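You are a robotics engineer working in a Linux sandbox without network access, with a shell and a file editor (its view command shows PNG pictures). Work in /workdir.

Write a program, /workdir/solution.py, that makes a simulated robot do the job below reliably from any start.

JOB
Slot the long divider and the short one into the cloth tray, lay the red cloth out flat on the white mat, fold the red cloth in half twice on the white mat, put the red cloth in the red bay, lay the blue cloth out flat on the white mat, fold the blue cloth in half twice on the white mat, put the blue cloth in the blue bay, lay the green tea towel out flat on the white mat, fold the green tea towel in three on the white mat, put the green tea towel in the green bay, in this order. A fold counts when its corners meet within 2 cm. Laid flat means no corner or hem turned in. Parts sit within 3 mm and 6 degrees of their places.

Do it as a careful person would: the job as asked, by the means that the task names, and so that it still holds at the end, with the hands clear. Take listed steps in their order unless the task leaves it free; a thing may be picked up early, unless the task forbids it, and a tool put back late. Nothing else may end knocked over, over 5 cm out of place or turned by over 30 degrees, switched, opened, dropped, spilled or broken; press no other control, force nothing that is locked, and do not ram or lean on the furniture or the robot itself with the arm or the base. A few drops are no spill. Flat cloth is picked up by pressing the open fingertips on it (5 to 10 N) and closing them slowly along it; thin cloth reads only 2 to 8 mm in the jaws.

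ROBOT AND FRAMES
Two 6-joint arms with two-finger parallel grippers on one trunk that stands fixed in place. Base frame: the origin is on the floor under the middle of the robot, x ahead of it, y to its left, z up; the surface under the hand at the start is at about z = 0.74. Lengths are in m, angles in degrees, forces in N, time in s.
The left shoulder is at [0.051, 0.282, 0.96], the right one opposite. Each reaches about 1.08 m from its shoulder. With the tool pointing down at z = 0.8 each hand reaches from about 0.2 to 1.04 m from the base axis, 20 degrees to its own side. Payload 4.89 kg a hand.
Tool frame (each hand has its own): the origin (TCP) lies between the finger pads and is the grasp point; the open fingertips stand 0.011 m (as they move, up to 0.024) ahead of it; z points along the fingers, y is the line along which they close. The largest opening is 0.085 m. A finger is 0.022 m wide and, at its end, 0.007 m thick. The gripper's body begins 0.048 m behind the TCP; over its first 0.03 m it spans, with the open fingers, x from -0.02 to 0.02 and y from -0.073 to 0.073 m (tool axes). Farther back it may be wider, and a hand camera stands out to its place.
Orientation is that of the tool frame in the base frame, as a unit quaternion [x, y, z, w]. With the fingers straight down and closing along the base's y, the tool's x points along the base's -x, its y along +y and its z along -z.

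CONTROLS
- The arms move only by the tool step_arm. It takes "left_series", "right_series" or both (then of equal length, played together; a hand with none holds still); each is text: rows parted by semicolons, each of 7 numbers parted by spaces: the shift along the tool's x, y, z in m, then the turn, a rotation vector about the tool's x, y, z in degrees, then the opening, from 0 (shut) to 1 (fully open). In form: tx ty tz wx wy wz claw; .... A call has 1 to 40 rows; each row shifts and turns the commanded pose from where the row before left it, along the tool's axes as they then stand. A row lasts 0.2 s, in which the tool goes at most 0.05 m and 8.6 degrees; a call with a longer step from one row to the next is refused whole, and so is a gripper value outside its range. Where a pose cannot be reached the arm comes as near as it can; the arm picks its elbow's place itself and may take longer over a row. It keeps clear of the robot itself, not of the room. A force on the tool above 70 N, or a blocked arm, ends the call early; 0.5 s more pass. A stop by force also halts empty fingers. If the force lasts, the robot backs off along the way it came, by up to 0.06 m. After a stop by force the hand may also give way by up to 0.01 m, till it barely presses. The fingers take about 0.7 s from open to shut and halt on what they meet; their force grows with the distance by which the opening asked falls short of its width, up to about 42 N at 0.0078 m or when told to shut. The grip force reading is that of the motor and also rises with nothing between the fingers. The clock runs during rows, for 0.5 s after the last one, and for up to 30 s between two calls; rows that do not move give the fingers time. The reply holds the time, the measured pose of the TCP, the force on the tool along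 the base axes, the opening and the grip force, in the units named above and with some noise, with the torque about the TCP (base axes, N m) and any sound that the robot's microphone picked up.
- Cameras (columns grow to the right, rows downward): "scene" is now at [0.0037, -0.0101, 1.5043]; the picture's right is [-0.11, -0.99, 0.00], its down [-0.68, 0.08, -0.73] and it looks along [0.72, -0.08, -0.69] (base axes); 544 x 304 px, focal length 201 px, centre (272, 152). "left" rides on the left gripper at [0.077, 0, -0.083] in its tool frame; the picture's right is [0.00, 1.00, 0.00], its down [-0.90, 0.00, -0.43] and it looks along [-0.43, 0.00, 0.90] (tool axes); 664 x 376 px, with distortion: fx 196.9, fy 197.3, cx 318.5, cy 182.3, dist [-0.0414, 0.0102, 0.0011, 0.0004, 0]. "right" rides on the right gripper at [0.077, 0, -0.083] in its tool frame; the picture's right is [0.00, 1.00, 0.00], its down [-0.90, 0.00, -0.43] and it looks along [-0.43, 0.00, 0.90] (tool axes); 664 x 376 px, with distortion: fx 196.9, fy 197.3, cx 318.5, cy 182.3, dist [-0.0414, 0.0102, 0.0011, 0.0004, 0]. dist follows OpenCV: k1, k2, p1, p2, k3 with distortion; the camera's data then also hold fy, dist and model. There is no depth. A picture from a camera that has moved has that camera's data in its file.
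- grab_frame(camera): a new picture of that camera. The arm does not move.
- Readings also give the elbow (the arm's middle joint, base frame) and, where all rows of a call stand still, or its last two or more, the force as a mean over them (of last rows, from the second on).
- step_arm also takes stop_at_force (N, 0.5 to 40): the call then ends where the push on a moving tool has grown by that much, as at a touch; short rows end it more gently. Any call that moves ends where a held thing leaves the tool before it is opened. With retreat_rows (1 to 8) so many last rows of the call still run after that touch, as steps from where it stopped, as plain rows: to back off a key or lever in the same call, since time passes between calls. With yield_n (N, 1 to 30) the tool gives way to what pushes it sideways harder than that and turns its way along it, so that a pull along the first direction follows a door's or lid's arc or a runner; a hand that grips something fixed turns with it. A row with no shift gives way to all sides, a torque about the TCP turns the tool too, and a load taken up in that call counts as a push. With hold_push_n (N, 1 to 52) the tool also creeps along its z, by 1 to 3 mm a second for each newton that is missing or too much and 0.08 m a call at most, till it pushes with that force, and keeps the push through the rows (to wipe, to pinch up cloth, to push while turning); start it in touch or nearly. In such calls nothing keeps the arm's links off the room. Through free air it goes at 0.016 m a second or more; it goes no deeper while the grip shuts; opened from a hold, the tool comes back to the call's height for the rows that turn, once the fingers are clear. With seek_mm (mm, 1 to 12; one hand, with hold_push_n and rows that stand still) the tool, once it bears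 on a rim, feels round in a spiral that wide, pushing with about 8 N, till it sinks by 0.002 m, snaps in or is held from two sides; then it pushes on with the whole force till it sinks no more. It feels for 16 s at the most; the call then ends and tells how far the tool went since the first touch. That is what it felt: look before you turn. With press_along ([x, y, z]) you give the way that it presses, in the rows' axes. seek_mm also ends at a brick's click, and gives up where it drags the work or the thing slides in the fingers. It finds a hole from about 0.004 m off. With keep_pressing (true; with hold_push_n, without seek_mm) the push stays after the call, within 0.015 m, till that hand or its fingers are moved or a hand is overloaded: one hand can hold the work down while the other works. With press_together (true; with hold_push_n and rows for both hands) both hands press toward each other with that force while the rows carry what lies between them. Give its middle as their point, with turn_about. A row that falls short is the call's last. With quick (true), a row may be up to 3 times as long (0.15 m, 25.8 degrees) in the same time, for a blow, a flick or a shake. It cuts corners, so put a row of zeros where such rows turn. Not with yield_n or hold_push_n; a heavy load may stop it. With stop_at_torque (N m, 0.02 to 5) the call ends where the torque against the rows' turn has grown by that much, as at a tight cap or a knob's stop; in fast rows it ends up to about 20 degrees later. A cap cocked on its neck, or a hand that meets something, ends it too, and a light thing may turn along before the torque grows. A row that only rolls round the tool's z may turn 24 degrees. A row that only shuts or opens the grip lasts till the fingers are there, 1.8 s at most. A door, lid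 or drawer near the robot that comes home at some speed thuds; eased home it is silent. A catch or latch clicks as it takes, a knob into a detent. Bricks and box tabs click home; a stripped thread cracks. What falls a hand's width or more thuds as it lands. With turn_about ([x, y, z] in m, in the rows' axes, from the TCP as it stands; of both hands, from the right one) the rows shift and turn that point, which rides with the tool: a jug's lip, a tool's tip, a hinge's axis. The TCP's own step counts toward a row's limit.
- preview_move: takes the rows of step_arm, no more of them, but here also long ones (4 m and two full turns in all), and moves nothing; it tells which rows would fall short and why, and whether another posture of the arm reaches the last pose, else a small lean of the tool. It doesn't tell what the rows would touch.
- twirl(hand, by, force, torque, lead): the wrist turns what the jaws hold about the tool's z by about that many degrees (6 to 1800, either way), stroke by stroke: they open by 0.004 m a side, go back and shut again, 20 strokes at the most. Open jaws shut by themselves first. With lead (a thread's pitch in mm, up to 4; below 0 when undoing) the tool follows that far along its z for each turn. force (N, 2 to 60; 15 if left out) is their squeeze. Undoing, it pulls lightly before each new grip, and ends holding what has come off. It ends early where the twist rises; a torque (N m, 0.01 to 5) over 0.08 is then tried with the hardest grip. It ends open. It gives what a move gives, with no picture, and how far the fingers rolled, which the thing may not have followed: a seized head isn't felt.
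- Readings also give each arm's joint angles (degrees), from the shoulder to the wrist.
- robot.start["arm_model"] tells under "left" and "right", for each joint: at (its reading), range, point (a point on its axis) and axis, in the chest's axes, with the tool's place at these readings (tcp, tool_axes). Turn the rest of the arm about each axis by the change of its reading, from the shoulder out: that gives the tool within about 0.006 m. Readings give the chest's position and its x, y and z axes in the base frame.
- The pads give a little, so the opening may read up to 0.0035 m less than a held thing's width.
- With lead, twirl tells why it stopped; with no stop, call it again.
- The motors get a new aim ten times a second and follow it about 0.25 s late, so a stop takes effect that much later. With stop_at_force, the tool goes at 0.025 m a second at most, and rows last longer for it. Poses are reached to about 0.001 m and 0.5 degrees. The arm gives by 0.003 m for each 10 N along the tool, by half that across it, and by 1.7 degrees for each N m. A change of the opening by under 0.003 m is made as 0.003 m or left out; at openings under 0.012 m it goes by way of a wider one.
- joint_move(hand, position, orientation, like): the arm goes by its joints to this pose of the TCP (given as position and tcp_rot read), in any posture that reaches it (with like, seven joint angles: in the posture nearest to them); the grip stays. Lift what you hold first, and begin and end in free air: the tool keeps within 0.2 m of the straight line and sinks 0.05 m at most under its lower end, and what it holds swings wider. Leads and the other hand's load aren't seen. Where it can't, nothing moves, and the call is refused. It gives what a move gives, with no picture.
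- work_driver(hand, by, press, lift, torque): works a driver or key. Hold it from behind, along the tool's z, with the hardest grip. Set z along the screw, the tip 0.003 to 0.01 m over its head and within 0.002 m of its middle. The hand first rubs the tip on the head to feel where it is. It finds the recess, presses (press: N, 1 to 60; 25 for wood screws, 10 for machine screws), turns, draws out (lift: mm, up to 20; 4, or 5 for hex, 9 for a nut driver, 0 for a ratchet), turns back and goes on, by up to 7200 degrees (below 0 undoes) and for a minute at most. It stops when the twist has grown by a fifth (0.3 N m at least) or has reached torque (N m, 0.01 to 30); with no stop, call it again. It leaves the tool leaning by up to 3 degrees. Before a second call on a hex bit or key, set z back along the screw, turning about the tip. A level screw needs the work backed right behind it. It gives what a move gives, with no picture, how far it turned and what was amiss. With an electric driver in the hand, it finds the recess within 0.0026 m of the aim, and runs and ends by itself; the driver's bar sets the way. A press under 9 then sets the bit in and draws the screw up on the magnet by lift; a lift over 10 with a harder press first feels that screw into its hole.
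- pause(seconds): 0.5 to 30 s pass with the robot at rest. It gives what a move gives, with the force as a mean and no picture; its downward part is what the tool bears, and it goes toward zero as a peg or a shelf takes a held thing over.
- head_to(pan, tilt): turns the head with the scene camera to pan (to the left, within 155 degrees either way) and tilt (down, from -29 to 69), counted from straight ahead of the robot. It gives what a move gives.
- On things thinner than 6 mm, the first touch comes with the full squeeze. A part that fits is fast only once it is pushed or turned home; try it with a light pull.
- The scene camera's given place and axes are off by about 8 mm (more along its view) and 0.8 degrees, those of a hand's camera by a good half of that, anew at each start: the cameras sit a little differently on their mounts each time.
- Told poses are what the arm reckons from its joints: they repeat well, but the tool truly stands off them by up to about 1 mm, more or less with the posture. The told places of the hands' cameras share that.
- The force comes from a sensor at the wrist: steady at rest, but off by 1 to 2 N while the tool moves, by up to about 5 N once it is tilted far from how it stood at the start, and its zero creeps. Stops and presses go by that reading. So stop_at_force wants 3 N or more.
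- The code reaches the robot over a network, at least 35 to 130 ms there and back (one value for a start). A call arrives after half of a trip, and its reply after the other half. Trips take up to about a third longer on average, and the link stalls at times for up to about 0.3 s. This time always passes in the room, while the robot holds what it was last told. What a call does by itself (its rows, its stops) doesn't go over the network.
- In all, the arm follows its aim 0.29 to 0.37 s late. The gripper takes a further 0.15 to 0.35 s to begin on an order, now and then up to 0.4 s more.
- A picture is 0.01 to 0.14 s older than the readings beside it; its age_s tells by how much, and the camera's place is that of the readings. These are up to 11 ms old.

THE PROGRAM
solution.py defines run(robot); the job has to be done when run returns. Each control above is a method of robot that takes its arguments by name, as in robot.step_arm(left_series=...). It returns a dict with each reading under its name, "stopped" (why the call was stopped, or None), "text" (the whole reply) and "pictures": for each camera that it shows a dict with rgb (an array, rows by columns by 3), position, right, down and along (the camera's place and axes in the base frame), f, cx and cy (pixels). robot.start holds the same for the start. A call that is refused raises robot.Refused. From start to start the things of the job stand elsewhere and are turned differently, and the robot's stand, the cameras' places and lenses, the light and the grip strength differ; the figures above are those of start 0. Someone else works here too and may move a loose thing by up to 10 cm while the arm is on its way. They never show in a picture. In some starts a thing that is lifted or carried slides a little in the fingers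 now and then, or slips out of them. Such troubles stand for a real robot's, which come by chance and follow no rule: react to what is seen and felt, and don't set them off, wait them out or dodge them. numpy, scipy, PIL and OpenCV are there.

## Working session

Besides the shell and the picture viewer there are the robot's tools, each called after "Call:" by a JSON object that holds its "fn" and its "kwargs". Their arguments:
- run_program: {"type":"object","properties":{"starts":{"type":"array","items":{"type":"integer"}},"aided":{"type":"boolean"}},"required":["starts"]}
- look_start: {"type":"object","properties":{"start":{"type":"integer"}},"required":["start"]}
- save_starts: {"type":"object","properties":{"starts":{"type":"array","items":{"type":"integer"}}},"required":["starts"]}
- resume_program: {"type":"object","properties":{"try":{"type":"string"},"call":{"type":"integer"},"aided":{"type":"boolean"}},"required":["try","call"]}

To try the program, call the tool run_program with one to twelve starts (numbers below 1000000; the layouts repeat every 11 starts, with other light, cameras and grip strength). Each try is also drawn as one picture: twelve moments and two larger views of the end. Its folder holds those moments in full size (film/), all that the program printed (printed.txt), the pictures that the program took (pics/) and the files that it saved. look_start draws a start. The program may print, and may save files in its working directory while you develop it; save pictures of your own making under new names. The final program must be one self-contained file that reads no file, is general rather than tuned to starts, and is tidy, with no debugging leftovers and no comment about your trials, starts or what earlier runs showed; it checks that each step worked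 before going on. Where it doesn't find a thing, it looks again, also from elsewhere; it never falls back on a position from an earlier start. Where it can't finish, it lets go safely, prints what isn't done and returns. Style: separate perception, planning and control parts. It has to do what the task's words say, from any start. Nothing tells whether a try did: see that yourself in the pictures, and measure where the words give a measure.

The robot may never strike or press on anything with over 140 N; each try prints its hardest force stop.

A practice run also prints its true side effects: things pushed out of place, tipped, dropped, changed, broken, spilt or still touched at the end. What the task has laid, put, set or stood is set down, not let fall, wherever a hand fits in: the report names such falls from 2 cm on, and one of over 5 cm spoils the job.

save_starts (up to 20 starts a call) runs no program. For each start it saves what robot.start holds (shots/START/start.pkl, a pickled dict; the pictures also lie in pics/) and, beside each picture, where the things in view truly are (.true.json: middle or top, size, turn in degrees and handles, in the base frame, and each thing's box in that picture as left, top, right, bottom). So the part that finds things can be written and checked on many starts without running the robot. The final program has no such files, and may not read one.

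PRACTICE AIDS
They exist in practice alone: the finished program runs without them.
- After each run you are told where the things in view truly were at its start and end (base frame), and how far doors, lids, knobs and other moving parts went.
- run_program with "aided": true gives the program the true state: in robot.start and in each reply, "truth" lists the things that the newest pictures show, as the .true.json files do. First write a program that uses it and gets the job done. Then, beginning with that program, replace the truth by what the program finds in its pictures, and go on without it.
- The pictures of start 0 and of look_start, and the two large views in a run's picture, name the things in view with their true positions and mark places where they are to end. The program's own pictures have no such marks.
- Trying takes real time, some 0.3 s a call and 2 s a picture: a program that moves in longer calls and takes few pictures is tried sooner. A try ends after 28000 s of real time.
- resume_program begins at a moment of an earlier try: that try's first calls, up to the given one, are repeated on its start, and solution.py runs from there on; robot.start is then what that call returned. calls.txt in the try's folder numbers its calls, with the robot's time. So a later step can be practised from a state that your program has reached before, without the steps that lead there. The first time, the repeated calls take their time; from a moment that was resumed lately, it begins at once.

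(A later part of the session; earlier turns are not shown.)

View /workdir/v/a.png

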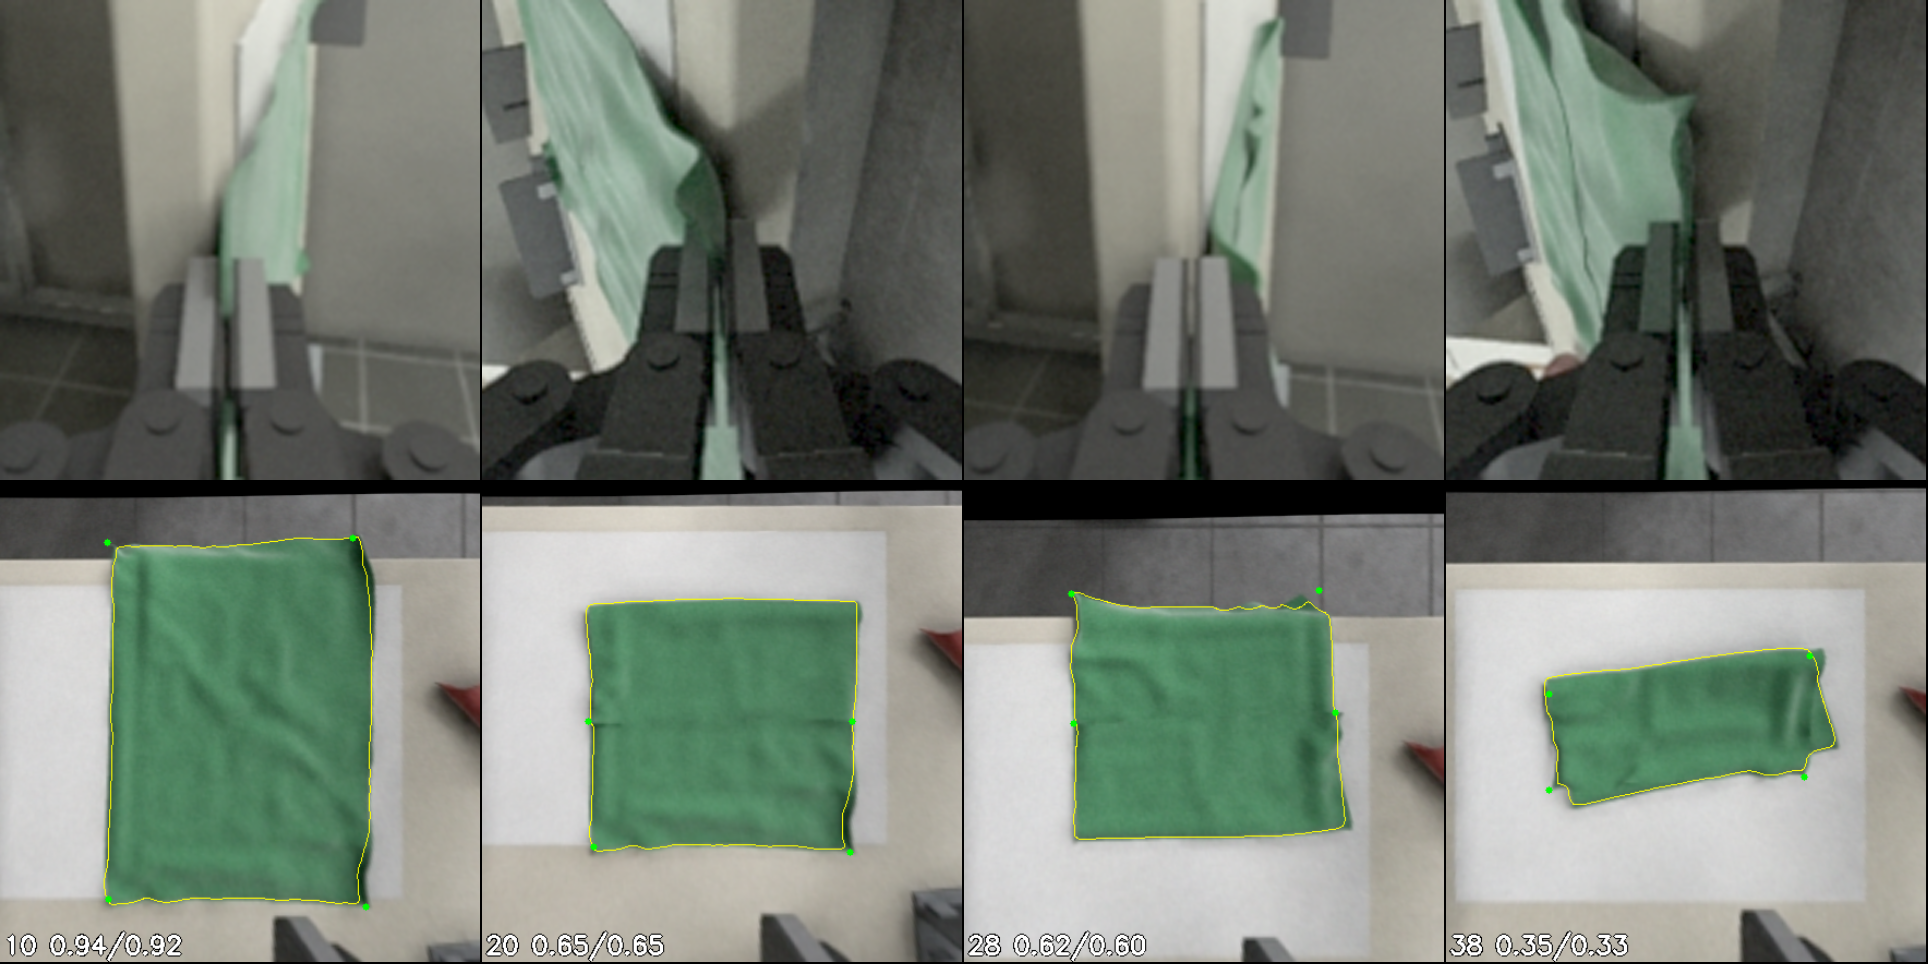

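```bash
cd /workdir; ls dev; wc -l dev/p[0-9]*.py; cat dev/build.sh
```

```text
base0.py
build.sh
cz.py
dbg.py
devlib.py
draw.py
ed.py
fake.py
fake2.py
fe.py
folds.py
fpics.py
g.py
kin.py
l.sh
last.sh
load.py
mkset.py
mont.py
odd.sh
old_p2b.py
old_p3b.py
old_p5.py
p0_head.py
p1_geom.py
p2_cam.py
p2b_cloth.py
p2c_bench.py
p2d_parts.py
p3_plan.py
p3a_parts.py
p3b_cloth.py
p3c_moves.py
p3c_rim.py
p3d_strategy.py
p4_ctl.py
p4b_mover.py
p4c_parts.py
p5_cloth.py
p6_job.py
pstat.py
res.sh
rows.py
seq.py
st.py
sum.sh
t1.py
t2.py
tw.py
x10.py
x11.py
x12.py
x13.py
x14.py
x15.py
x16.py
x17.py
x18.py
x19.py
x2.py
x20.py
x21.py
x22.py
x23.py
x24.py
x25.py
x26.py
x3.py
x4.py
x5.py
x6.py
x7.py
x8.py
x9.py
xc.py
xe.py
xf.py
xv.py
zoom.py
    26 dev/p0_head.py
   153 dev/p1_geom.py
    90 dev/p2_cam.py
   202 dev/p2b_cloth.py
   139 dev/p2c_bench.py
   253 dev/p2d_parts.py
   128 dev/p3_plan.py
   199 dev/p3a_parts.py
   141 dev/p3b_cloth.py
   328 dev/p3c_moves.py
   158 dev/p3c_rim.py
   121 dev/p3d_strategy.py
   100 dev/p4_ctl.py
    82 dev/p4b_mover.py
   293 dev/p4c_parts.py
   346 dev/p5_cloth.py
    28 dev/p6_job.py
  2787 total
#!/bin/bash
# usage: build.sh [extra files]; the parts first, then the extras
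cd /workdir; cat dev/p[0-9]*.py "$@" > solution.py; python3 -m py_compile solution.py && wc -l solution.py
```

```bash
cd /workdir; cat dev/p5_cloth.py
```

```text
PIN_PRESS, COMB_PIN_PRESS, COMB_PRESS, SLIDE_PRESS = 14.0, 8.0, -3.0, 6.0      # below 0 the fingertips stay off the table
LEAST_OPENING = {1: 0.0006, 2: 0.0022, 3: 0.00285, 4: 0.0034}                   # what so many layers read in the jaws
THICKEST = 0.02                                                                 # what reads more is no cloth


class ClothHands:
    """What the hands do with cloth: pinch it, take it along a course, comb it and slide it."""

    def __init__(self, hands, mover):
        self.hands, self.mover = hands, mover

    def holding(self, sides, layers=1):
        return all(LEAST_OPENING[layers] < self.hands.opening(side) < THICKEST for side in sides)

    def close_along(self, spots, push, pinch, outward):
        """The rows with which hands that touch the cloth press on it and close along it.

        The press is eased before the last squeeze, which could otherwise drive the cloth into the mat.
        """
        rows, claws = {}, np.linspace(pinch.claw, 0.1, max(3, int(pinch.claw / 0.08)))
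        for side, pose in spots.items():
            sway = 0.0013 * unit(pose.R[:, 0] * [1, 1, 0])
            rises = np.diff(finger_reach(claws)) * abs(pose.R[2, 2])
            closing = [(at_height(-outward * pinch.slide / len(rises), rise), claw) for rise, claw in zip(rises, claws[1:])]
            closing += [(0 * UP, 0.1)] * 2
            rows[side] = [((push[side] - pinch.press) / ARM_STIFFNESS * UP, pinch.claw), (0 * UP, pinch.claw)]
            rows[side] += [(shift + sway * (-1) ** k, claw) for k, (shift, claw) in enumerate(closing)]
            rows[side] += [((pinch.press - 0.5) / ARM_STIFFNESS * UP - sway * (len(closing) % 2), 0.0), (0 * UP, 0.0)]
        return rows

    def pinch(self, move, pin=None):
        """Pinches up the hold of a move, while another hand may press down at pin; True if each hand then holds cloth."""
        spots, pinch = move.rig.spots, move.hold.pinch
        push = self.mover.touch({**spots, **(pin or {})}, pinch.claw)
        for side in pin or ():
            self.hands.nudge({side: [((push[side] - PIN_PRESS) / ARM_STIFFNESS * UP, pinch.claw)]})
        self.hands.nudge(self.close_along(spots, push, pinch, move.hold.outward))
        return self.holding(spots)

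    def let_go(self, sides, claw=0.6):
        away = {side: self.hands.pose(side).backed(0.06) for side in sides}
        self.hands.move(claws(sides, claw), dict(rows=1), away)

    def follow(self, path, speed):
        """Takes the hands along a path; goes on with one hand if the other loses its hold. False if both have."""
        hands, first = self.hands, next(iter(path[0]))
        for _ in range(3):
            stopped = hands.move(*[dict(poses, speed=speed) for poses in path])
            if not any(self.holding([side]) for side in path[0]):
                return False
            if not stopped:
                break
            path = path[nearest_leg([poses[first].p for poses in path], hands.pose(first).p):]
        return True

    def stretch(self, move, widest):
        """Draws the hands apart till the hem between them is taut; returns the Rig as it then is."""
        hands = self.hands
        taut = hands.move(dict(widest.poses(move.course.rise[-1]), speed=0.02), stop_at_force=3)
        return move.rig.widened(length((hands.pose("left").p - hands.pose("right").p)[:2]) - 0.004 * bool(taut))

    def lift_and_lay(self, move, widest):
        """Lifts a cloth, stretches it and lays it down; returns where it was let go and whether a hand held
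        several layers, or None if it did not come up."""
        hands, rig, course = self.hands, move.rig, move.course
        if not (self.pinch(move) and self.follow(rig.path(course.rise), 0.18)):
            return self.let_go(rig.spots)
        layered = max(hands.opening(side) for side in rig.spots) > ONE_PLY
        if widest.span > rig.span + 0.004 and self.holding(rig.spots):
            rig = self.stretch(move, widest)
        self.follow(rig.path(course.fall) or move.rig.path(course.fall), 0.15)
        places = [hands.pose(side).p[:2] for side in rig.spots]
        self.let_go(rig.spots)
        return places, layered

    def part(self, move, pin):
        """Takes a cloth along a course while the other hand presses down at pin."""
        if self.pinch(move, pin):
            self.follow(move.rig.path(move.course.rise + move.course.fall), 0.12)
        self.let_go([*move.rig.spots, *pin], 0.4)

    def scoop(self, move, layers):
        """Scoops up an end that juts out over the table's edge; returns whether all its layers were caught."""
        hands, sides = self.hands, list(move.approach[0])
        if len(sides) == 1:
            self.mover.rest(other_side(*sides))
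        self.mover.go(move.approach[0], **claws(sides, SCOOP_CLAW))
        hands.move(*move.approach[1:-1], dict(move.approach[-1], speed=0.1), dict(rows=1))
        if any(length(hands.pose(side).p - pose.p) > 0.004 for side, pose in move.approach[-1].items()):
            return False
        narrowed, stroked, shut = move.stroke
        hands.move(*[dict(poses, speed=0.05) for poses in move.scoop], dict(narrowed, **claws(sides, STROKE_CLAW), rows=6), dict(rows=3),
                   dict(stroked, speed=0.03), dict(shut, **claws(sides, 0.0), rows=2), dict(rows=3))
        return self.holding(sides, layers)

    def back_off(self, move):
        """Lets go of an end that has been scooped up."""
        hands, sides = self.hands, list(move.approach[0])
        hands.move(claws(sides, SLIP_CLAW), {side: hands.pose(side).shifted([-0.04, 0, 0]) for side in sides}, move.approach[0])

    def scoop_and_lay(self, move, layers):
        """Scoops up an end and lays it down elsewhere; False if a layer was not caught."""
        if not self.scoop(move, layers):
            self.back_off(move)
            return False
        self.follow(move.course, 0.12)
        self.hands.move(dict(rows=1), claws(move.slip[0], SLIP_CLAW), dict(rows=1), dict(move.slip[0], speed=0.07), move.slip[1])
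        return True

    def comb(self, comb):
        hands, push = self.hands, self.mover.touch(comb.spots, COMB_CLAW)
        count, rows = int(length(comb.stroke) / 0.008), {}
        for side in comb.spots:
            press, stroke = (COMB_PRESS, comb.stroke) if side == comb.sweeper else (COMB_PIN_PRESS, 0 * UP)
            rows[side] = [(shift, COMB_CLAW) for shift in [(push[side] - press) / ARM_STIFFNESS * UP, 0 * UP] + [stroke / count] * count]
        hands.nudge(rows, stop_at_force=25)
        hands.move({side: hands.pose(side).backed(0.06) for side in comb.spots})

    def slide(self, slide):
        hands, sides = self.hands, list(slide.path[0])
        self.mover.touch(slide.path[0], 1.0)
        legs = [{side: Pose(at_height(pose.p, hands.pose(side).p[2]), pose.R) for side, pose in poses.items()} for poses in slide.path[1:]]
        hands.move(*[dict(poses, speed=0.1) for poses in legs], dict(rows=1), hold_push_n=SLIDE_PRESS)
        hands.move({side: hands.pose(side).raised(0.06) for side in sides})

    def fish(self, side, above, goal):
        """Feels down from a pose for cloth at an unknown height, pinches it up and lowers it at goal."""
        hands = self.hands
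        self.mover.rest(other_side(side))
        self.mover.go({side: above}, **{side + "_claw": STACK_PINCH.claw})
        hands.move({side: above.raised(TABLE_Z - above.p[2])}, stop_at_force=4)
        hands.nudge(self.close_along({side: above}, {side: 4.0}, STACK_PINCH, np.zeros(2)))
        if self.holding([side]):
            way = [above.raised(0.2), goal.raised(above.p[2] + 0.2 - goal.p[2]), goal]
            self.follow([{side: self.mover.reach.lean(side, pose) or pose} for pose in way], 0.12)
        self.let_go([side], STACK_PINCH.claw)


ROUNDS = 70     # how often a cloth is looked at and handled to spread it before it is given up


class ClothHandler:
    """Spreads, folds and stows the cloths, looking after each step at what came of it."""

    def __init__(self, hands, mover, bench, tray):
        self.hands, self.mover, self.bench, self.tray = hands, mover, bench, tray
        self.reach, self.work = mover.reach, ClothHands(hands, mover)
        self.planner, self.edge = ClothPlanner(self.reach, bench), EdgePlanner(self.reach, bench)
        self.chance = np.random.default_rng(0)
        self.waiting = list(CLOTHS)     # the cloths that are not yet in their bays
        self.expected = None            # where the cloth in work should lie
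        self.pictures = []
        self.rounds = 0

    def view(self, at):
        """Takes a picture with each hand from over this place."""
        goal = {}
        for side, aside in zip(SIDES, (0.135, -0.135)):
            for pull in (0.0, 0.06, 0.12, 0.2):
                place = at + [0, aside] + pull * unit(self.reach.arms[side].base[:2] - at)
                goal[side] = self.reach.lean(side, Pose(at_height(place, self.bench.mat_z + 0.29), tool_down(0)))
                if goal[side] and length(yaw_and_tilt(goal[side].R)[1]) < 25:
                    break
        self.mover.go({s: pose or self.reach.rest_pose(s) for s, pose in goal.items()}, settle=True, left_claw=1, right_claw=1)
        self.pictures = [self.hands.look(side) for side in SIDES]

    def outline_of(self, cloth, near, layers=1):
        """The outline of a cloth outside the tray in the newest pictures, or None."""
        to_tray = self.tray.pose.inverse()
        return find_outline(self.pictures, cloth.colour, near, self.bench.mat_z + 0.002 + LAYER * layers,
                            lambda points: abs(to_tray @ points)[..., :2].max(axis=-1) < TRAY_HALF + 0.003)

    def find(self, cloth, layers=1):
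        """The outline of a cloth, looked for where it is expected, then round the mat, and at last in the tray."""
        places = [self.bench.mat + shift for shift in ([0, 0.32], [0, 0], [0, 0.5], [0.18, 0.15])]
        for at in places if self.expected is None else [self.expected] + places:
            for _ in range(3):
                self.view(at)
                outline = self.outline_of(cloth, at, layers)
                if outline is None or (outline.whole and length(outline.centre - at) < 0.13):
                    break
                at = np.maximum(outline.centre, [self.bench.edge_x + 0.08, -np.inf])
            if outline:
                self.expected = np.maximum(outline.centre, [self.bench.edge_x + 0.08, -np.inf])
                return outline
        self.fetch_from_tray(cloth)
        raise Setback(f"the {cloth.name} was not found")

    def in_the_way(self, cloth, outline, other):
        """Whether another cloth lies where this one is worked, or touches it and so may be caught in it."""
        inside = abs(self.bench.local(other.points) - self.bench.local(self.planner.place_for(cloth))) < np.flip(cloth.size) / 2
        touching = min(length(point - outline.nearest(point)) for point in other.points[::4]) < 0.008
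        return touching or inside.all(axis=1).any()

    def make_room(self, cloth, outline, others):
        """Takes another cloth that is in the way off to the left; returns whether there was one."""
        for name, other in others.items():
            park = self.bench.mat + [-0.04, 0.33 if name == self.waiting[1].name and len(others) > 1 else 0.44]
            plan = self.in_the_way(cloth, outline, other) and self.planner.parting(outline, other, park)
            if plan:
                self.work.part(*plan)
                return True
        return False

    def spread(self, cloth):
        """Lays a cloth out flat on the mat; returns its outline."""
        spreading, partings = Spreading(self.planner, cloth, self.chance), 0
        while self.rounds < ROUNDS:
            self.rounds += 1
            outline = self.find(cloth)
            others = {c.name: seen for c in self.waiting if c is not cloth and (seen := self.outline_of(c, outline.centre))}
            if spreading.set_down and self.make_room(cloth, outline, others):
                partings += 1
                if partings > 3:
                    raise Impasse(f"the {cloth.name} is caught in another cloth and does not come free")
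                continue
            step = spreading.next_step(outline, [self.tray, *others.values()])
            if step is None:
                return outline
            if isinstance(step, Comb):
                self.work.comb(step)
                continue
            if isinstance(step, Slide):
                self.work.slide(step)
            elif isinstance(step, Turnover):
                self.turn_over(cloth, outline, step.facing)
            elif laid := self.work.lift_and_lay(step, self.planner.widest(step, cloth.size[0] - 0.02)):
                spreading.lifted(*laid)
                partings = 0
            else:
                spreading.missed += step.hold.places
                continue
            self.expected = self.planner.place_for(cloth)
        raise Setback(f"the {cloth.name} does not come to lie flat")

    def present(self, cloth, outline, shape, facing, jut=JUT):
        """Slides a cloth till the side that faces this way juts out over the table's edge; returns its corners or None."""
        corners, area = facing_first(outline.quad(), facing), outline.area
        depths = side_lengths(corners)[[3, 1]]
        for _ in range(4):
            juts = self.bench.edge_x - corners[:2, 0] - jut
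            if -0.008 < juts.min() and juts.max() < 0.012:
                return as_drooping(outline, corners)
            slide = self.planner.presenting(corners, shape, jut)
            if slide is None:
                break
            self.work.slide(slide)
            self.expected = slide.end
            outline = self.find(cloth, shape.layers)
            if abs(outline.area / area - 0.98) > 0.1:
                break
            corners = undrooped(outline.quad(), depths)
        return None

    def turn_over(self, cloth, outline, facing):
        """Takes a cloth by the faces of one hem and lays it out anew."""
        corners = self.present(cloth, outline, cloth.flat, facing)
        if corners is not None:
            if move := self.edge.turning_over(corners, self.planner.place_for(cloth), cloth.size[1]):
                self.work.scoop_and_lay(move, 1)

    def fold_once(self, cloth, outline, before, fold):
        """Makes one fold in a cloth that has the shape before; returns its outline."""
        facing = heading(fold.facing)
        for attempt in range(3):
            corners = self.present(cloth, outline, before, facing, JUT + 0.003 * attempt)
            move = corners is not None and self.edge.folding_over(corners, fold.bare, STROKE * (before.layers == 1))
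            if not move:
                break
            self.work.scoop_and_lay(move, before.layers)
            self.expected = corners[2:].mean(axis=0) - [(0.12 + fold.bare) / 2, 0]
            outline, facing = self.find(cloth, fold.shape.layers), heading(180)
            if fold.shape.fits(outline):
                return outline
            if not before.fits(outline, 0.003):
                break
        raise Setback(f"a fold of the {cloth.name} went amiss")

    def fold(self, cloth, outline):
        """Folds a flat cloth; a square's four corners come to lie far right. Returns its outline."""
        shape = cloth.flat
        for fold in cloth.folds:
            outline, shape = self.fold_once(cloth, outline, shape, fold), fold.shape
        return outline

    def look_into_bay(self, cloth):
        """The outline of what lies of a cloth in and round its bay, seen from straight above, or None."""
        bay = self.tray.bay(cloth.colour)
        self.pictures = self.mover.look_at("right", bay.p, [0, 20, -20, 45, -45], distance=0.3, steepness=88)
        return self.pictures and find_outline(self.pictures, cloth.colour, bay.p, bay.p[2] + 0.006)

    def fetch_from_tray(self, cloth):
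        """Takes a cloth that lies in or on the tray back to the mat."""
        self.mover.rest("left")
        outline = self.look_into_bay(cloth)
        if outline and outline.area > 1.6 * np.prod(LABEL_SIZE):
            above = self.planner.over_tray(outline, self.tray.pose)
            if above is None:
                raise Impasse(f"the {cloth.name} lies badly in the tray and cannot be reached")
            self.expected = self.bench.mat
            self.work.fish("right", above, Pose(at_height(self.bench.mat, self.bench.mat_z + 0.06), above.R))

    def stow(self, cloth, outline):
        """Puts a folded cloth into its bay; a square is held near its corners, so that these stay together."""
        facing, aside, draws = (heading(0), 0.025, {0: 0.008, -90: 0.008}) if cloth.square else (heading(-90), 0.0, {90: 0.065, -90: 0.022})
        shape = cloth.folded
        for attempt in range(4):
            corners = self.present(cloth, outline, shape, facing, JUT + 0.005 * (attempt + 1))
            if corners is None:
                break
            self.mover.rest("left")
            self.tray.look([c.colour for c in self.waiting])
            move = self.edge.into_bay(corners, aside, self.tray.bay(cloth.colour), draws)
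            if move is None:
                raise Setback(f"the {cloth.colour} bay is out of reach")
            if self.work.scoop_and_lay(move, shape.layers):
                stowed = self.look_into_bay(cloth)
                if stowed and lies_in_bay(stowed, cloth, self.tray.bay(cloth.colour)):
                    return
                self.fetch_from_tray(cloth)
                break
            outline, facing = self.find(cloth, shape.layers), heading(180)
            if not shape.fits(outline, 0.003):
                break
        raise Setback(f"the {cloth.name} did not come to lie folded in its bay")

    def put_away(self, cloth):
        """Spreads, folds and stows one cloth, beginning anew where a step goes amiss."""
        self.expected, self.rounds, troubles = None, 0, []
        while self.rounds < ROUNDS and len(troubles) < 10:
            try:
                self.stow(cloth, self.fold(cloth, self.spread(cloth)))
                return self.waiting.remove(cloth)
            except Impasse:
                raise
            except Setback as setback:
                troubles.append(setback)
                self.regroup(setback)
        raise troubles[-1]

    def regroup(self, setback):
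        low = [side for side in SIDES if self.hands.pose(side).p[2] < TABLE_Z + 0.12 or self.hands.claw[side] < 0.1]
        if low:
            self.work.let_go(low)
```

```bash
cd /workdir; cat dev/p3c_rim.py dev/p3b_cloth.py
```

```text
# --- Cloth taken by its faces at the table's edge -----------------------------------

JUT = 0.025                             # how far cloth is slid out over the table's edge
STROKE = 0.028                          # how far loosely closed fingers stroke along a hem to its corner
SCOOP_CLAW, STROKE_CLAW, SLIP_CLAW = 0.5, 0.06, 0.23


@dataclass
class Clasp:
    """How a hand takes cloth by its faces: the fingers swung left by splay in its plane, the camera to one side."""
    side: str
    splay: float
    camera: float

    def attitude(self, yaw, pitch):
        """For cloth that runs from the fingers along yaw and down by pitch."""
        return turn(UP, yaw) @ swung((90 - pitch, 0)) @ turn([1, 0, 0], self.splay) @ tool_down(self.camera)

    def pose(self, tip, yaw, pitch, claw=0.0):
        """The pose in which the tip of the lower finger is at this place."""
        R = self.attitude(yaw, pitch)
        return Pose(tip - finger_reach(claw) * R[:, 2] + np.sign(R[2, 1]) * claw * MAX_OPENING / 2 * R[:, 1], R)


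@dataclass
class EdgeMove:
    """The hands' poses that bring the lower fingers under a jutting end, scoop it up, stroke it, lay it down and slip off it."""
    approach: list
    scoop: list
    stroke: list
    course: list
    slip: list

    @classmethod
    def of(cls, tracks):
        poses = [dict(zip(tracks, both)) for both in zip(*tracks.values())]
        return cls(poses[:4], poses[4:6], poses[6:9], poses[9:-2], poses[-2:])


class EdgePlanner:
    """Plans folds, turns and the way into a bay for cloth whose near end juts out over the table's edge."""

    # Ways of a hand: how far ahead and how high as shares of its whole run, and the share of its whole swing.
    ARC = ((0.04, 0.115, 0.1), (0.2, 0.276, 0.35), (0.42, 0.386, 0.6), (0.6, 0.368, 0.75), (0.8, 0.248, 0.9), (0.94, 0.1, 0.98))
    LOOP = ((0.07, 0.2, 0.25), (0.07, 0.55, 0.5), (-0.05, 0.85, 0.6), (-0.2, 0.85, 0.65), (-0.2, 0.53, 0.65), (0.05, 0.52, 0.7),
            (0.35, 0.48, 0.8), (0.6, 0.27, 0.9), (0.85, 0.06, 1.0))

    def __init__(self, reach, bench):
        self.reach, self.bench = reach, bench

    def can_take(self, side, poses):
        """Whether the arm can take all these poses with nothing but its fingers near the table."""
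        for pose in poses:
            posture = self.reach.arms[side].posture(pose)
            x, _, z = posture.balls[5:-1].T
            room = np.hypot(np.maximum(self.bench.edge_x - x, 0), np.maximum(z - TABLE_Z, 0)) - posture.radii[5:-1]
            if room.min() < 0.002 or not self.reach.fits(side, pose):
                return False
        return True

    def scooping(self, clasp, end, yaw, stroke=0.0):
        """(pitch, place of the shut fingertips, poses) for scooping up the end at this place after a stroke to the left, or None.

        The lower finger rises close to the table and draws back a little, for it would push a hem over if it went ahead.
        """
        for pitch in range(10, 45, 5):
            x = self.bench.edge_x - 0.002 - 0.011 * abs(clasp.attitude(yaw, pitch)[0, 0])
            poses = [clasp.pose(np.array([x - back, end[1] - stroke, TABLE_Z + up]), yaw, pitch + steeper, SCOOP_CLAW)
                     for back, up, steeper in ((0.03, 0.09, 25), (0.045, 0.02, 0), (0.04, -0.028, 0), (0.0, -0.028, 0),
                                               (0.003, -0.008, 0), (0.003, 0.001, 0))]
            poses += [clasp.pose(np.array([x - 0.003, end[1] - aside, TABLE_Z + up]), yaw, pitch, claw)
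                      for aside, up, claw in ((stroke, 0.001, STROKE_CLAW), (0.0, 0.001, STROKE_CLAW), (0.0, 0.003, 0.0))]
            if self.can_take(clasp.side, poses):
                return pitch, np.array([x - 0.003, end[1]]), poses
        return None

    def carrying(self, side, near, far, way, least, stroke):
        """(cost, poses) for one hand to scoop up a place of the near end and lay it on another, pitched by least or more."""
        yaw, ahead, z = bearing(far - near), unit(far - near), self.bench.mat_z
        for splay in range(-45, 46, 15):
            clasp = Clasp(side, splay, 90 if side == "right" else -90)

            def steepest(place, up, most):
                for pitch in np.arange(most, min(most, least) - 1, -5):
                    R = clasp.attitude(yaw, pitch)
                    low = 0.007 + 0.011 * abs(R[2, 0]) + 0.014 * abs(R[2, 1]) * (pitch > 90)
                    pose = clasp.pose(at_height(place, z + max(up, low)), yaw, pitch)
                    if self.can_take(side, [pose]):
                        return pitch, pose
                return None

            if scoop := self.scooping(clasp, near, yaw, stroke):
                low, start, poses = scoop
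                run = far - near - (start - near) * 2
                if (landed := steepest(start + run, 0.0, 125)) and (off := steepest(far + 0.019 * ahead, 0.0, landed[0])):
                    swing = max(landed[0], 105) - low
                    course = [steepest(start + share * run, 0.008 + up * length(run), low + swung * swing) for share, up, swung in way]
                    away = self.reach.lean(side, off[1].raised(0.06))
                    if all(course) and away:
                        yield (((low - 10) / 20) ** 2 + ((125 - landed[0]) / 25) ** 2 + (splay / 45) ** 2,
                               poses + [pose for _, pose in course + [landed, off]] + [away])

    def taking_over(self, corners, middle, along, way, least, stroke):
        """The EdgeMove with which both hands lay the near hem round this middle and along this direction, or None."""
        near, half = (corners[0] + corners[1]) / 2, (corners[1] - corners[0]) / 2
        span = length(half) - 0.018
        options = itertools.product(*(self.carrying(side, near - left * span * unit(half), middle - left * span * unit(along),
                                                    way, least, left * stroke) for side, left in zip(SIDES, (1, -1))))
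        for (_, left), (_, right) in sorted(options, key=lambda both: both[0][0] + both[1][0]):
            if all(self.reach.apart(dict(zip(SIDES, both))) > 0.022 for both in zip(left, right)):
                return EdgeMove.of({"left": left, "right": right})
        return None

    def folding_over(self, corners, bare, stroke):
        """The EdgeMove that lays the near end of a cloth down this far from its far end, or None."""
        middle = (corners[2] + corners[3]) / 2 - bare * unit(corners[2] + corners[3] - corners[0] - corners[1])
        return self.taking_over(corners, middle, corners[2] - corners[3], self.ARC, 85, stroke)

    def turning_over(self, corners, centre, depth):
        """The EdgeMove that lifts a cloth by its near hem and draws it, upside down, up over the table's edge; or None."""
        ahead = heading(self.bench.yaw)[:2]
        return self.taking_over(corners, centre + (depth / 2 - 0.008) * ahead, -left_of(ahead), self.LOOP, 55, STROKE)

    def laying_in(self, clasp, end, yaw, pitch, hang, drag):
        """The poses that let cloth which hangs from the fingers touch down and draw it out flat up to this end."""
        way = [(hang + drag - 0.008, hang + PLATE_HEIGHT + 0.02), (hang + drag - 0.008, hang + 0.004)]
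        way += [(hang * (share - 0.35 * min(share, 1 - share)) + drag * share ** 2, hang * share) for share in (0.7, 0.35)]
        poses = [clasp.pose(end + run * heading(yaw) + height * UP, yaw, pitch) for run, height in way + [(0.0, 0.018)]]
        poses += [poses[-1].backed(0.03), poses[-1].backed(0.04).raised(0.06)]
        return [self.reach.lean(clasp.side, pose, 0.006) or pose for pose in poses[:2]] + poses[2:]

    def into_bay(self, corners, aside, bay, draws):
        """The EdgeMove that takes a cloth, held this far left of its middle, to a bay, or None.

        draws gives, for each bearing in which it may come to run from the fingers, how far it is dragged there.
        """
        near_left, near_right, far_right, far_left = corners
        middle, run = (near_left + near_right) / 2, (far_left + far_right - near_left - near_right) / 2
        near, yaw, options = middle + aside * left_of(unit(run)), bearing(run), []
        for splay, camera in itertools.product(range(-45, 46, 15), (-90, 90)):
            clasp = Clasp("right", splay, camera)
            if scoop := self.scooping(clasp, near, yaw):
                options += [(((scoop[0] - 10) / 25) ** 2 + (splay / 45) ** 2 + ((pitch - 60) / 25) ** 2 + rank, clasp, scoop, draw, pitch)
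                            for pitch in (60, 70, 80, 90) for rank, draw in enumerate(draws)]
        for _, clasp, (low, start, poses), draw, pitch in sorted(options, key=lambda option: option[0]):
            hang = length(run) - length(start - near)
            lying = bay @ Pose(np.zeros(3), turn(UP, draw))
            fall = self.laying_in(clasp, lying @ [length(run) / 2 - hang + 0.008, aside, 0], bearing(lying.R[:, 0]), pitch, hang, draws[draw])
            rise = [clasp.pose(at_height(start + ahead * run, TABLE_Z + up), yaw, tilt) for ahead, up, tilt in
                    ((0.08, 0.35 * hang, low + 15), (0.3, 0.9 * hang, 60), (0.45, hang + PLATE_HEIGHT + 0.025, 65))]
            if self.can_take("right", rise + fall):
                idle = {"left": self.reach.rest_pose("left")}
                way = self.reach.way(dict(idle, right=rise[-1]), {"right": fall[0]}, 0.02)
                if way:
                    return EdgeMove.of({"right": poses + rise + [point["right"] for point in way] + fall[1:]})
        return None


# --- Holds on cloth ------------------------------------------------------------------

LAYER = 0.001           # the thickness of one layer of cloth
ONE_PLY = 0.0029        # a ridge of a single layer reads less than this in the jaws


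@dataclass
class Shape:
    """How a cloth lies: its size (long, short), the layers at its thinner end, and by how much it may stand over that size."""
    size: tuple
    layers: int
    over: float
    lopsided: bool = False      # whether its other end is thicker

    def fits(self, outline, leeway=0.0):
        return lies_as(outline, self.size, self.over + leeway)


@dataclass
class Fold:
    """The end of a cloth that faces this bearing is laid over till so much of the cloth stays bare, and gives it this shape."""
    facing: float
    bare: float
    shape: Shape


@dataclass
class Cloth:
    name: str
    colour: str
    size: tuple
    folds: tuple

    @property
    def flat(self):
        return Shape(self.size, 1, 0.02)

    @property
    def folded(self):
        return self.folds[-1].shape

    @property
    def square(self):
        return self.size[0] == self.size[1]

    def openness(self, outline):
        return outline.area / (self.size[0] * self.size[1])


HALVED_TWICE = (Fold(180, 0.004, Shape((0.245, 0.1225), 2, 0.01)), Fold(-90, 0.004, Shape((0.1225, 0.1225), 4, 0.012)))
IN_THREE = (Fold(90, 0.121, Shape((0.245, 0.23), 1, 0.014, True)), Fold(0, 0.005, Shape((0.245, 0.115), 3, 0.014)))
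CLOTHS = (Cloth("red cloth", "red", (0.245, 0.245), HALVED_TWICE), Cloth("blue cloth", "blue", (0.245, 0.245), HALVED_TWICE),
          Cloth("green tea towel", "green", (0.345, 0.245), IN_THREE))


@dataclass
class Pinch:
    """How cloth is pinched up: how far inside its edge, from what opening, sliding how far inwards, pressing how hard."""
    inset: float
    claw: float
    slide: float
    press: float


HEM_PINCH = Pinch(0.015, 0.45, 0.015, 7.0)
TOP_PINCH = Pinch(0.03, 0.3, 0.0, 2.5)          # takes only the upper of two layers
DEEP_PINCH = Pinch(0.028, 0.55, 0.0, 8.0)
CORNER_PINCH = Pinch(0.026, 0.45, 0.0, 6.0)
STACK_PINCH = Pinch(0.032, 0.5, 0.0, 10.0)


@dataclass
class Hold:
    """One or two places by which to lift a cloth, so that it hangs by drop and can be drawn down towards outward."""
    kind: str
    places: tuple
    outward: np.ndarray
    drop: float
    pinch: Pinch
    promise: float = 1.0

    @property
    def ridge(self):
        return self.outward if self.kind == "corner" else left_of(self.outward)

    @property
    def middle(self):
        return np.mean(self.places, axis=0)


def edge_hold(outline, first, last, cloth, pinch):
    """The Hold by both ends of a stretch of the outline, promising by how straight that is; None if it cannot be a hem."""
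    edge = outline.stretch(first, last)
    span, inward = length(edge[-1] - edge[0]), left_of(unit(edge[-1] - edge[0]))
    depths = (edge - edge[0]) @ inward
    if span < 0.12 or len(edge) * 0.001 > 1.35 * span or abs(depths).max() > 0.045:
        return None
    places = []
    for run in (edge[14:60], edge[:-14][::-1][:46]):
        roomy = outline.covers(run + (pinch.inset + 0.02) * inward)
        places.append(run[np.argmax(roomy) if roomy.any() else -1] + pinch.inset * inward)
    drop = cloth.size[span > cloth.size[1] + 0.015] - pinch.inset
    return Hold("hem", tuple(places), -inward, drop, pinch, np.interp(-depths.min(), [0.01, 0.04], [1, 0.15]))


def hem_holds(outline, cloth, pinch):
    """Holds by two vertices that may be neighbouring corners, or by one and a place along its hem."""
    def like_hem(span, hem):
        return np.interp(span / hem, [0.5, 0.8, 0.98, 1.05], [0.25, 1, 1, 0.03])

    vertices, (long, short), holds = outline.vertices(), cloth.size, []
    for a, b in itertools.permutations(vertices, 2):
        hold, span = edge_hold(outline, a.index, b.index, cloth, pinch), length(b.at - a.at)
        if hold:
            fits = max(0.8 * like_hem(span, short), like_hem(span, long) * (cloth.square or span > short + 0.005))
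            hold.promise *= a.likeness * b.likeness * fits
            holds.append(hold)
    for vertex, ends in itertools.product(vertices, ((0, 185), (-185, 0))):
        hold = edge_hold(outline, vertex.index + ends[0], vertex.index + ends[1], cloth, pinch)
        if hold:
            hold.promise *= 0.2 * vertex.likeness
            holds.append(hold)
    return holds


def corner_holds(outline, cloth, promise):
    """Holds with one hand by a vertex; the cloth then hangs out to its opposite corner."""
    cells, holds = outline.inner(0.001), []
    for vertex in outline.vertices():
        outward = unit(vertex.at - cells[np.linalg.norm(cells - vertex.at, axis=1) < 0.04].mean(axis=0))
        holds.append(Hold("corner", (vertex.at - CORNER_PINCH.inset * outward,), outward, np.hypot(*cloth.size) - 0.03,
                          CORNER_PINCH, promise * vertex.likeness))
    return holds


def lies_in_bay(outline, cloth, bay):
    """Whether a cloth lies folded between the walls of its bay."""
    x, y, _ = abs(bay.inverse() @ np.c_[outline.points, np.zeros(len(outline.points))]).max(axis=0)
    return x < TRAY_HALF / 2 + 0.004 and y < TRAY_HALF / (1 + cloth.square) + 0.004 and cloth.folded.fits(outline, 0.005)
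```

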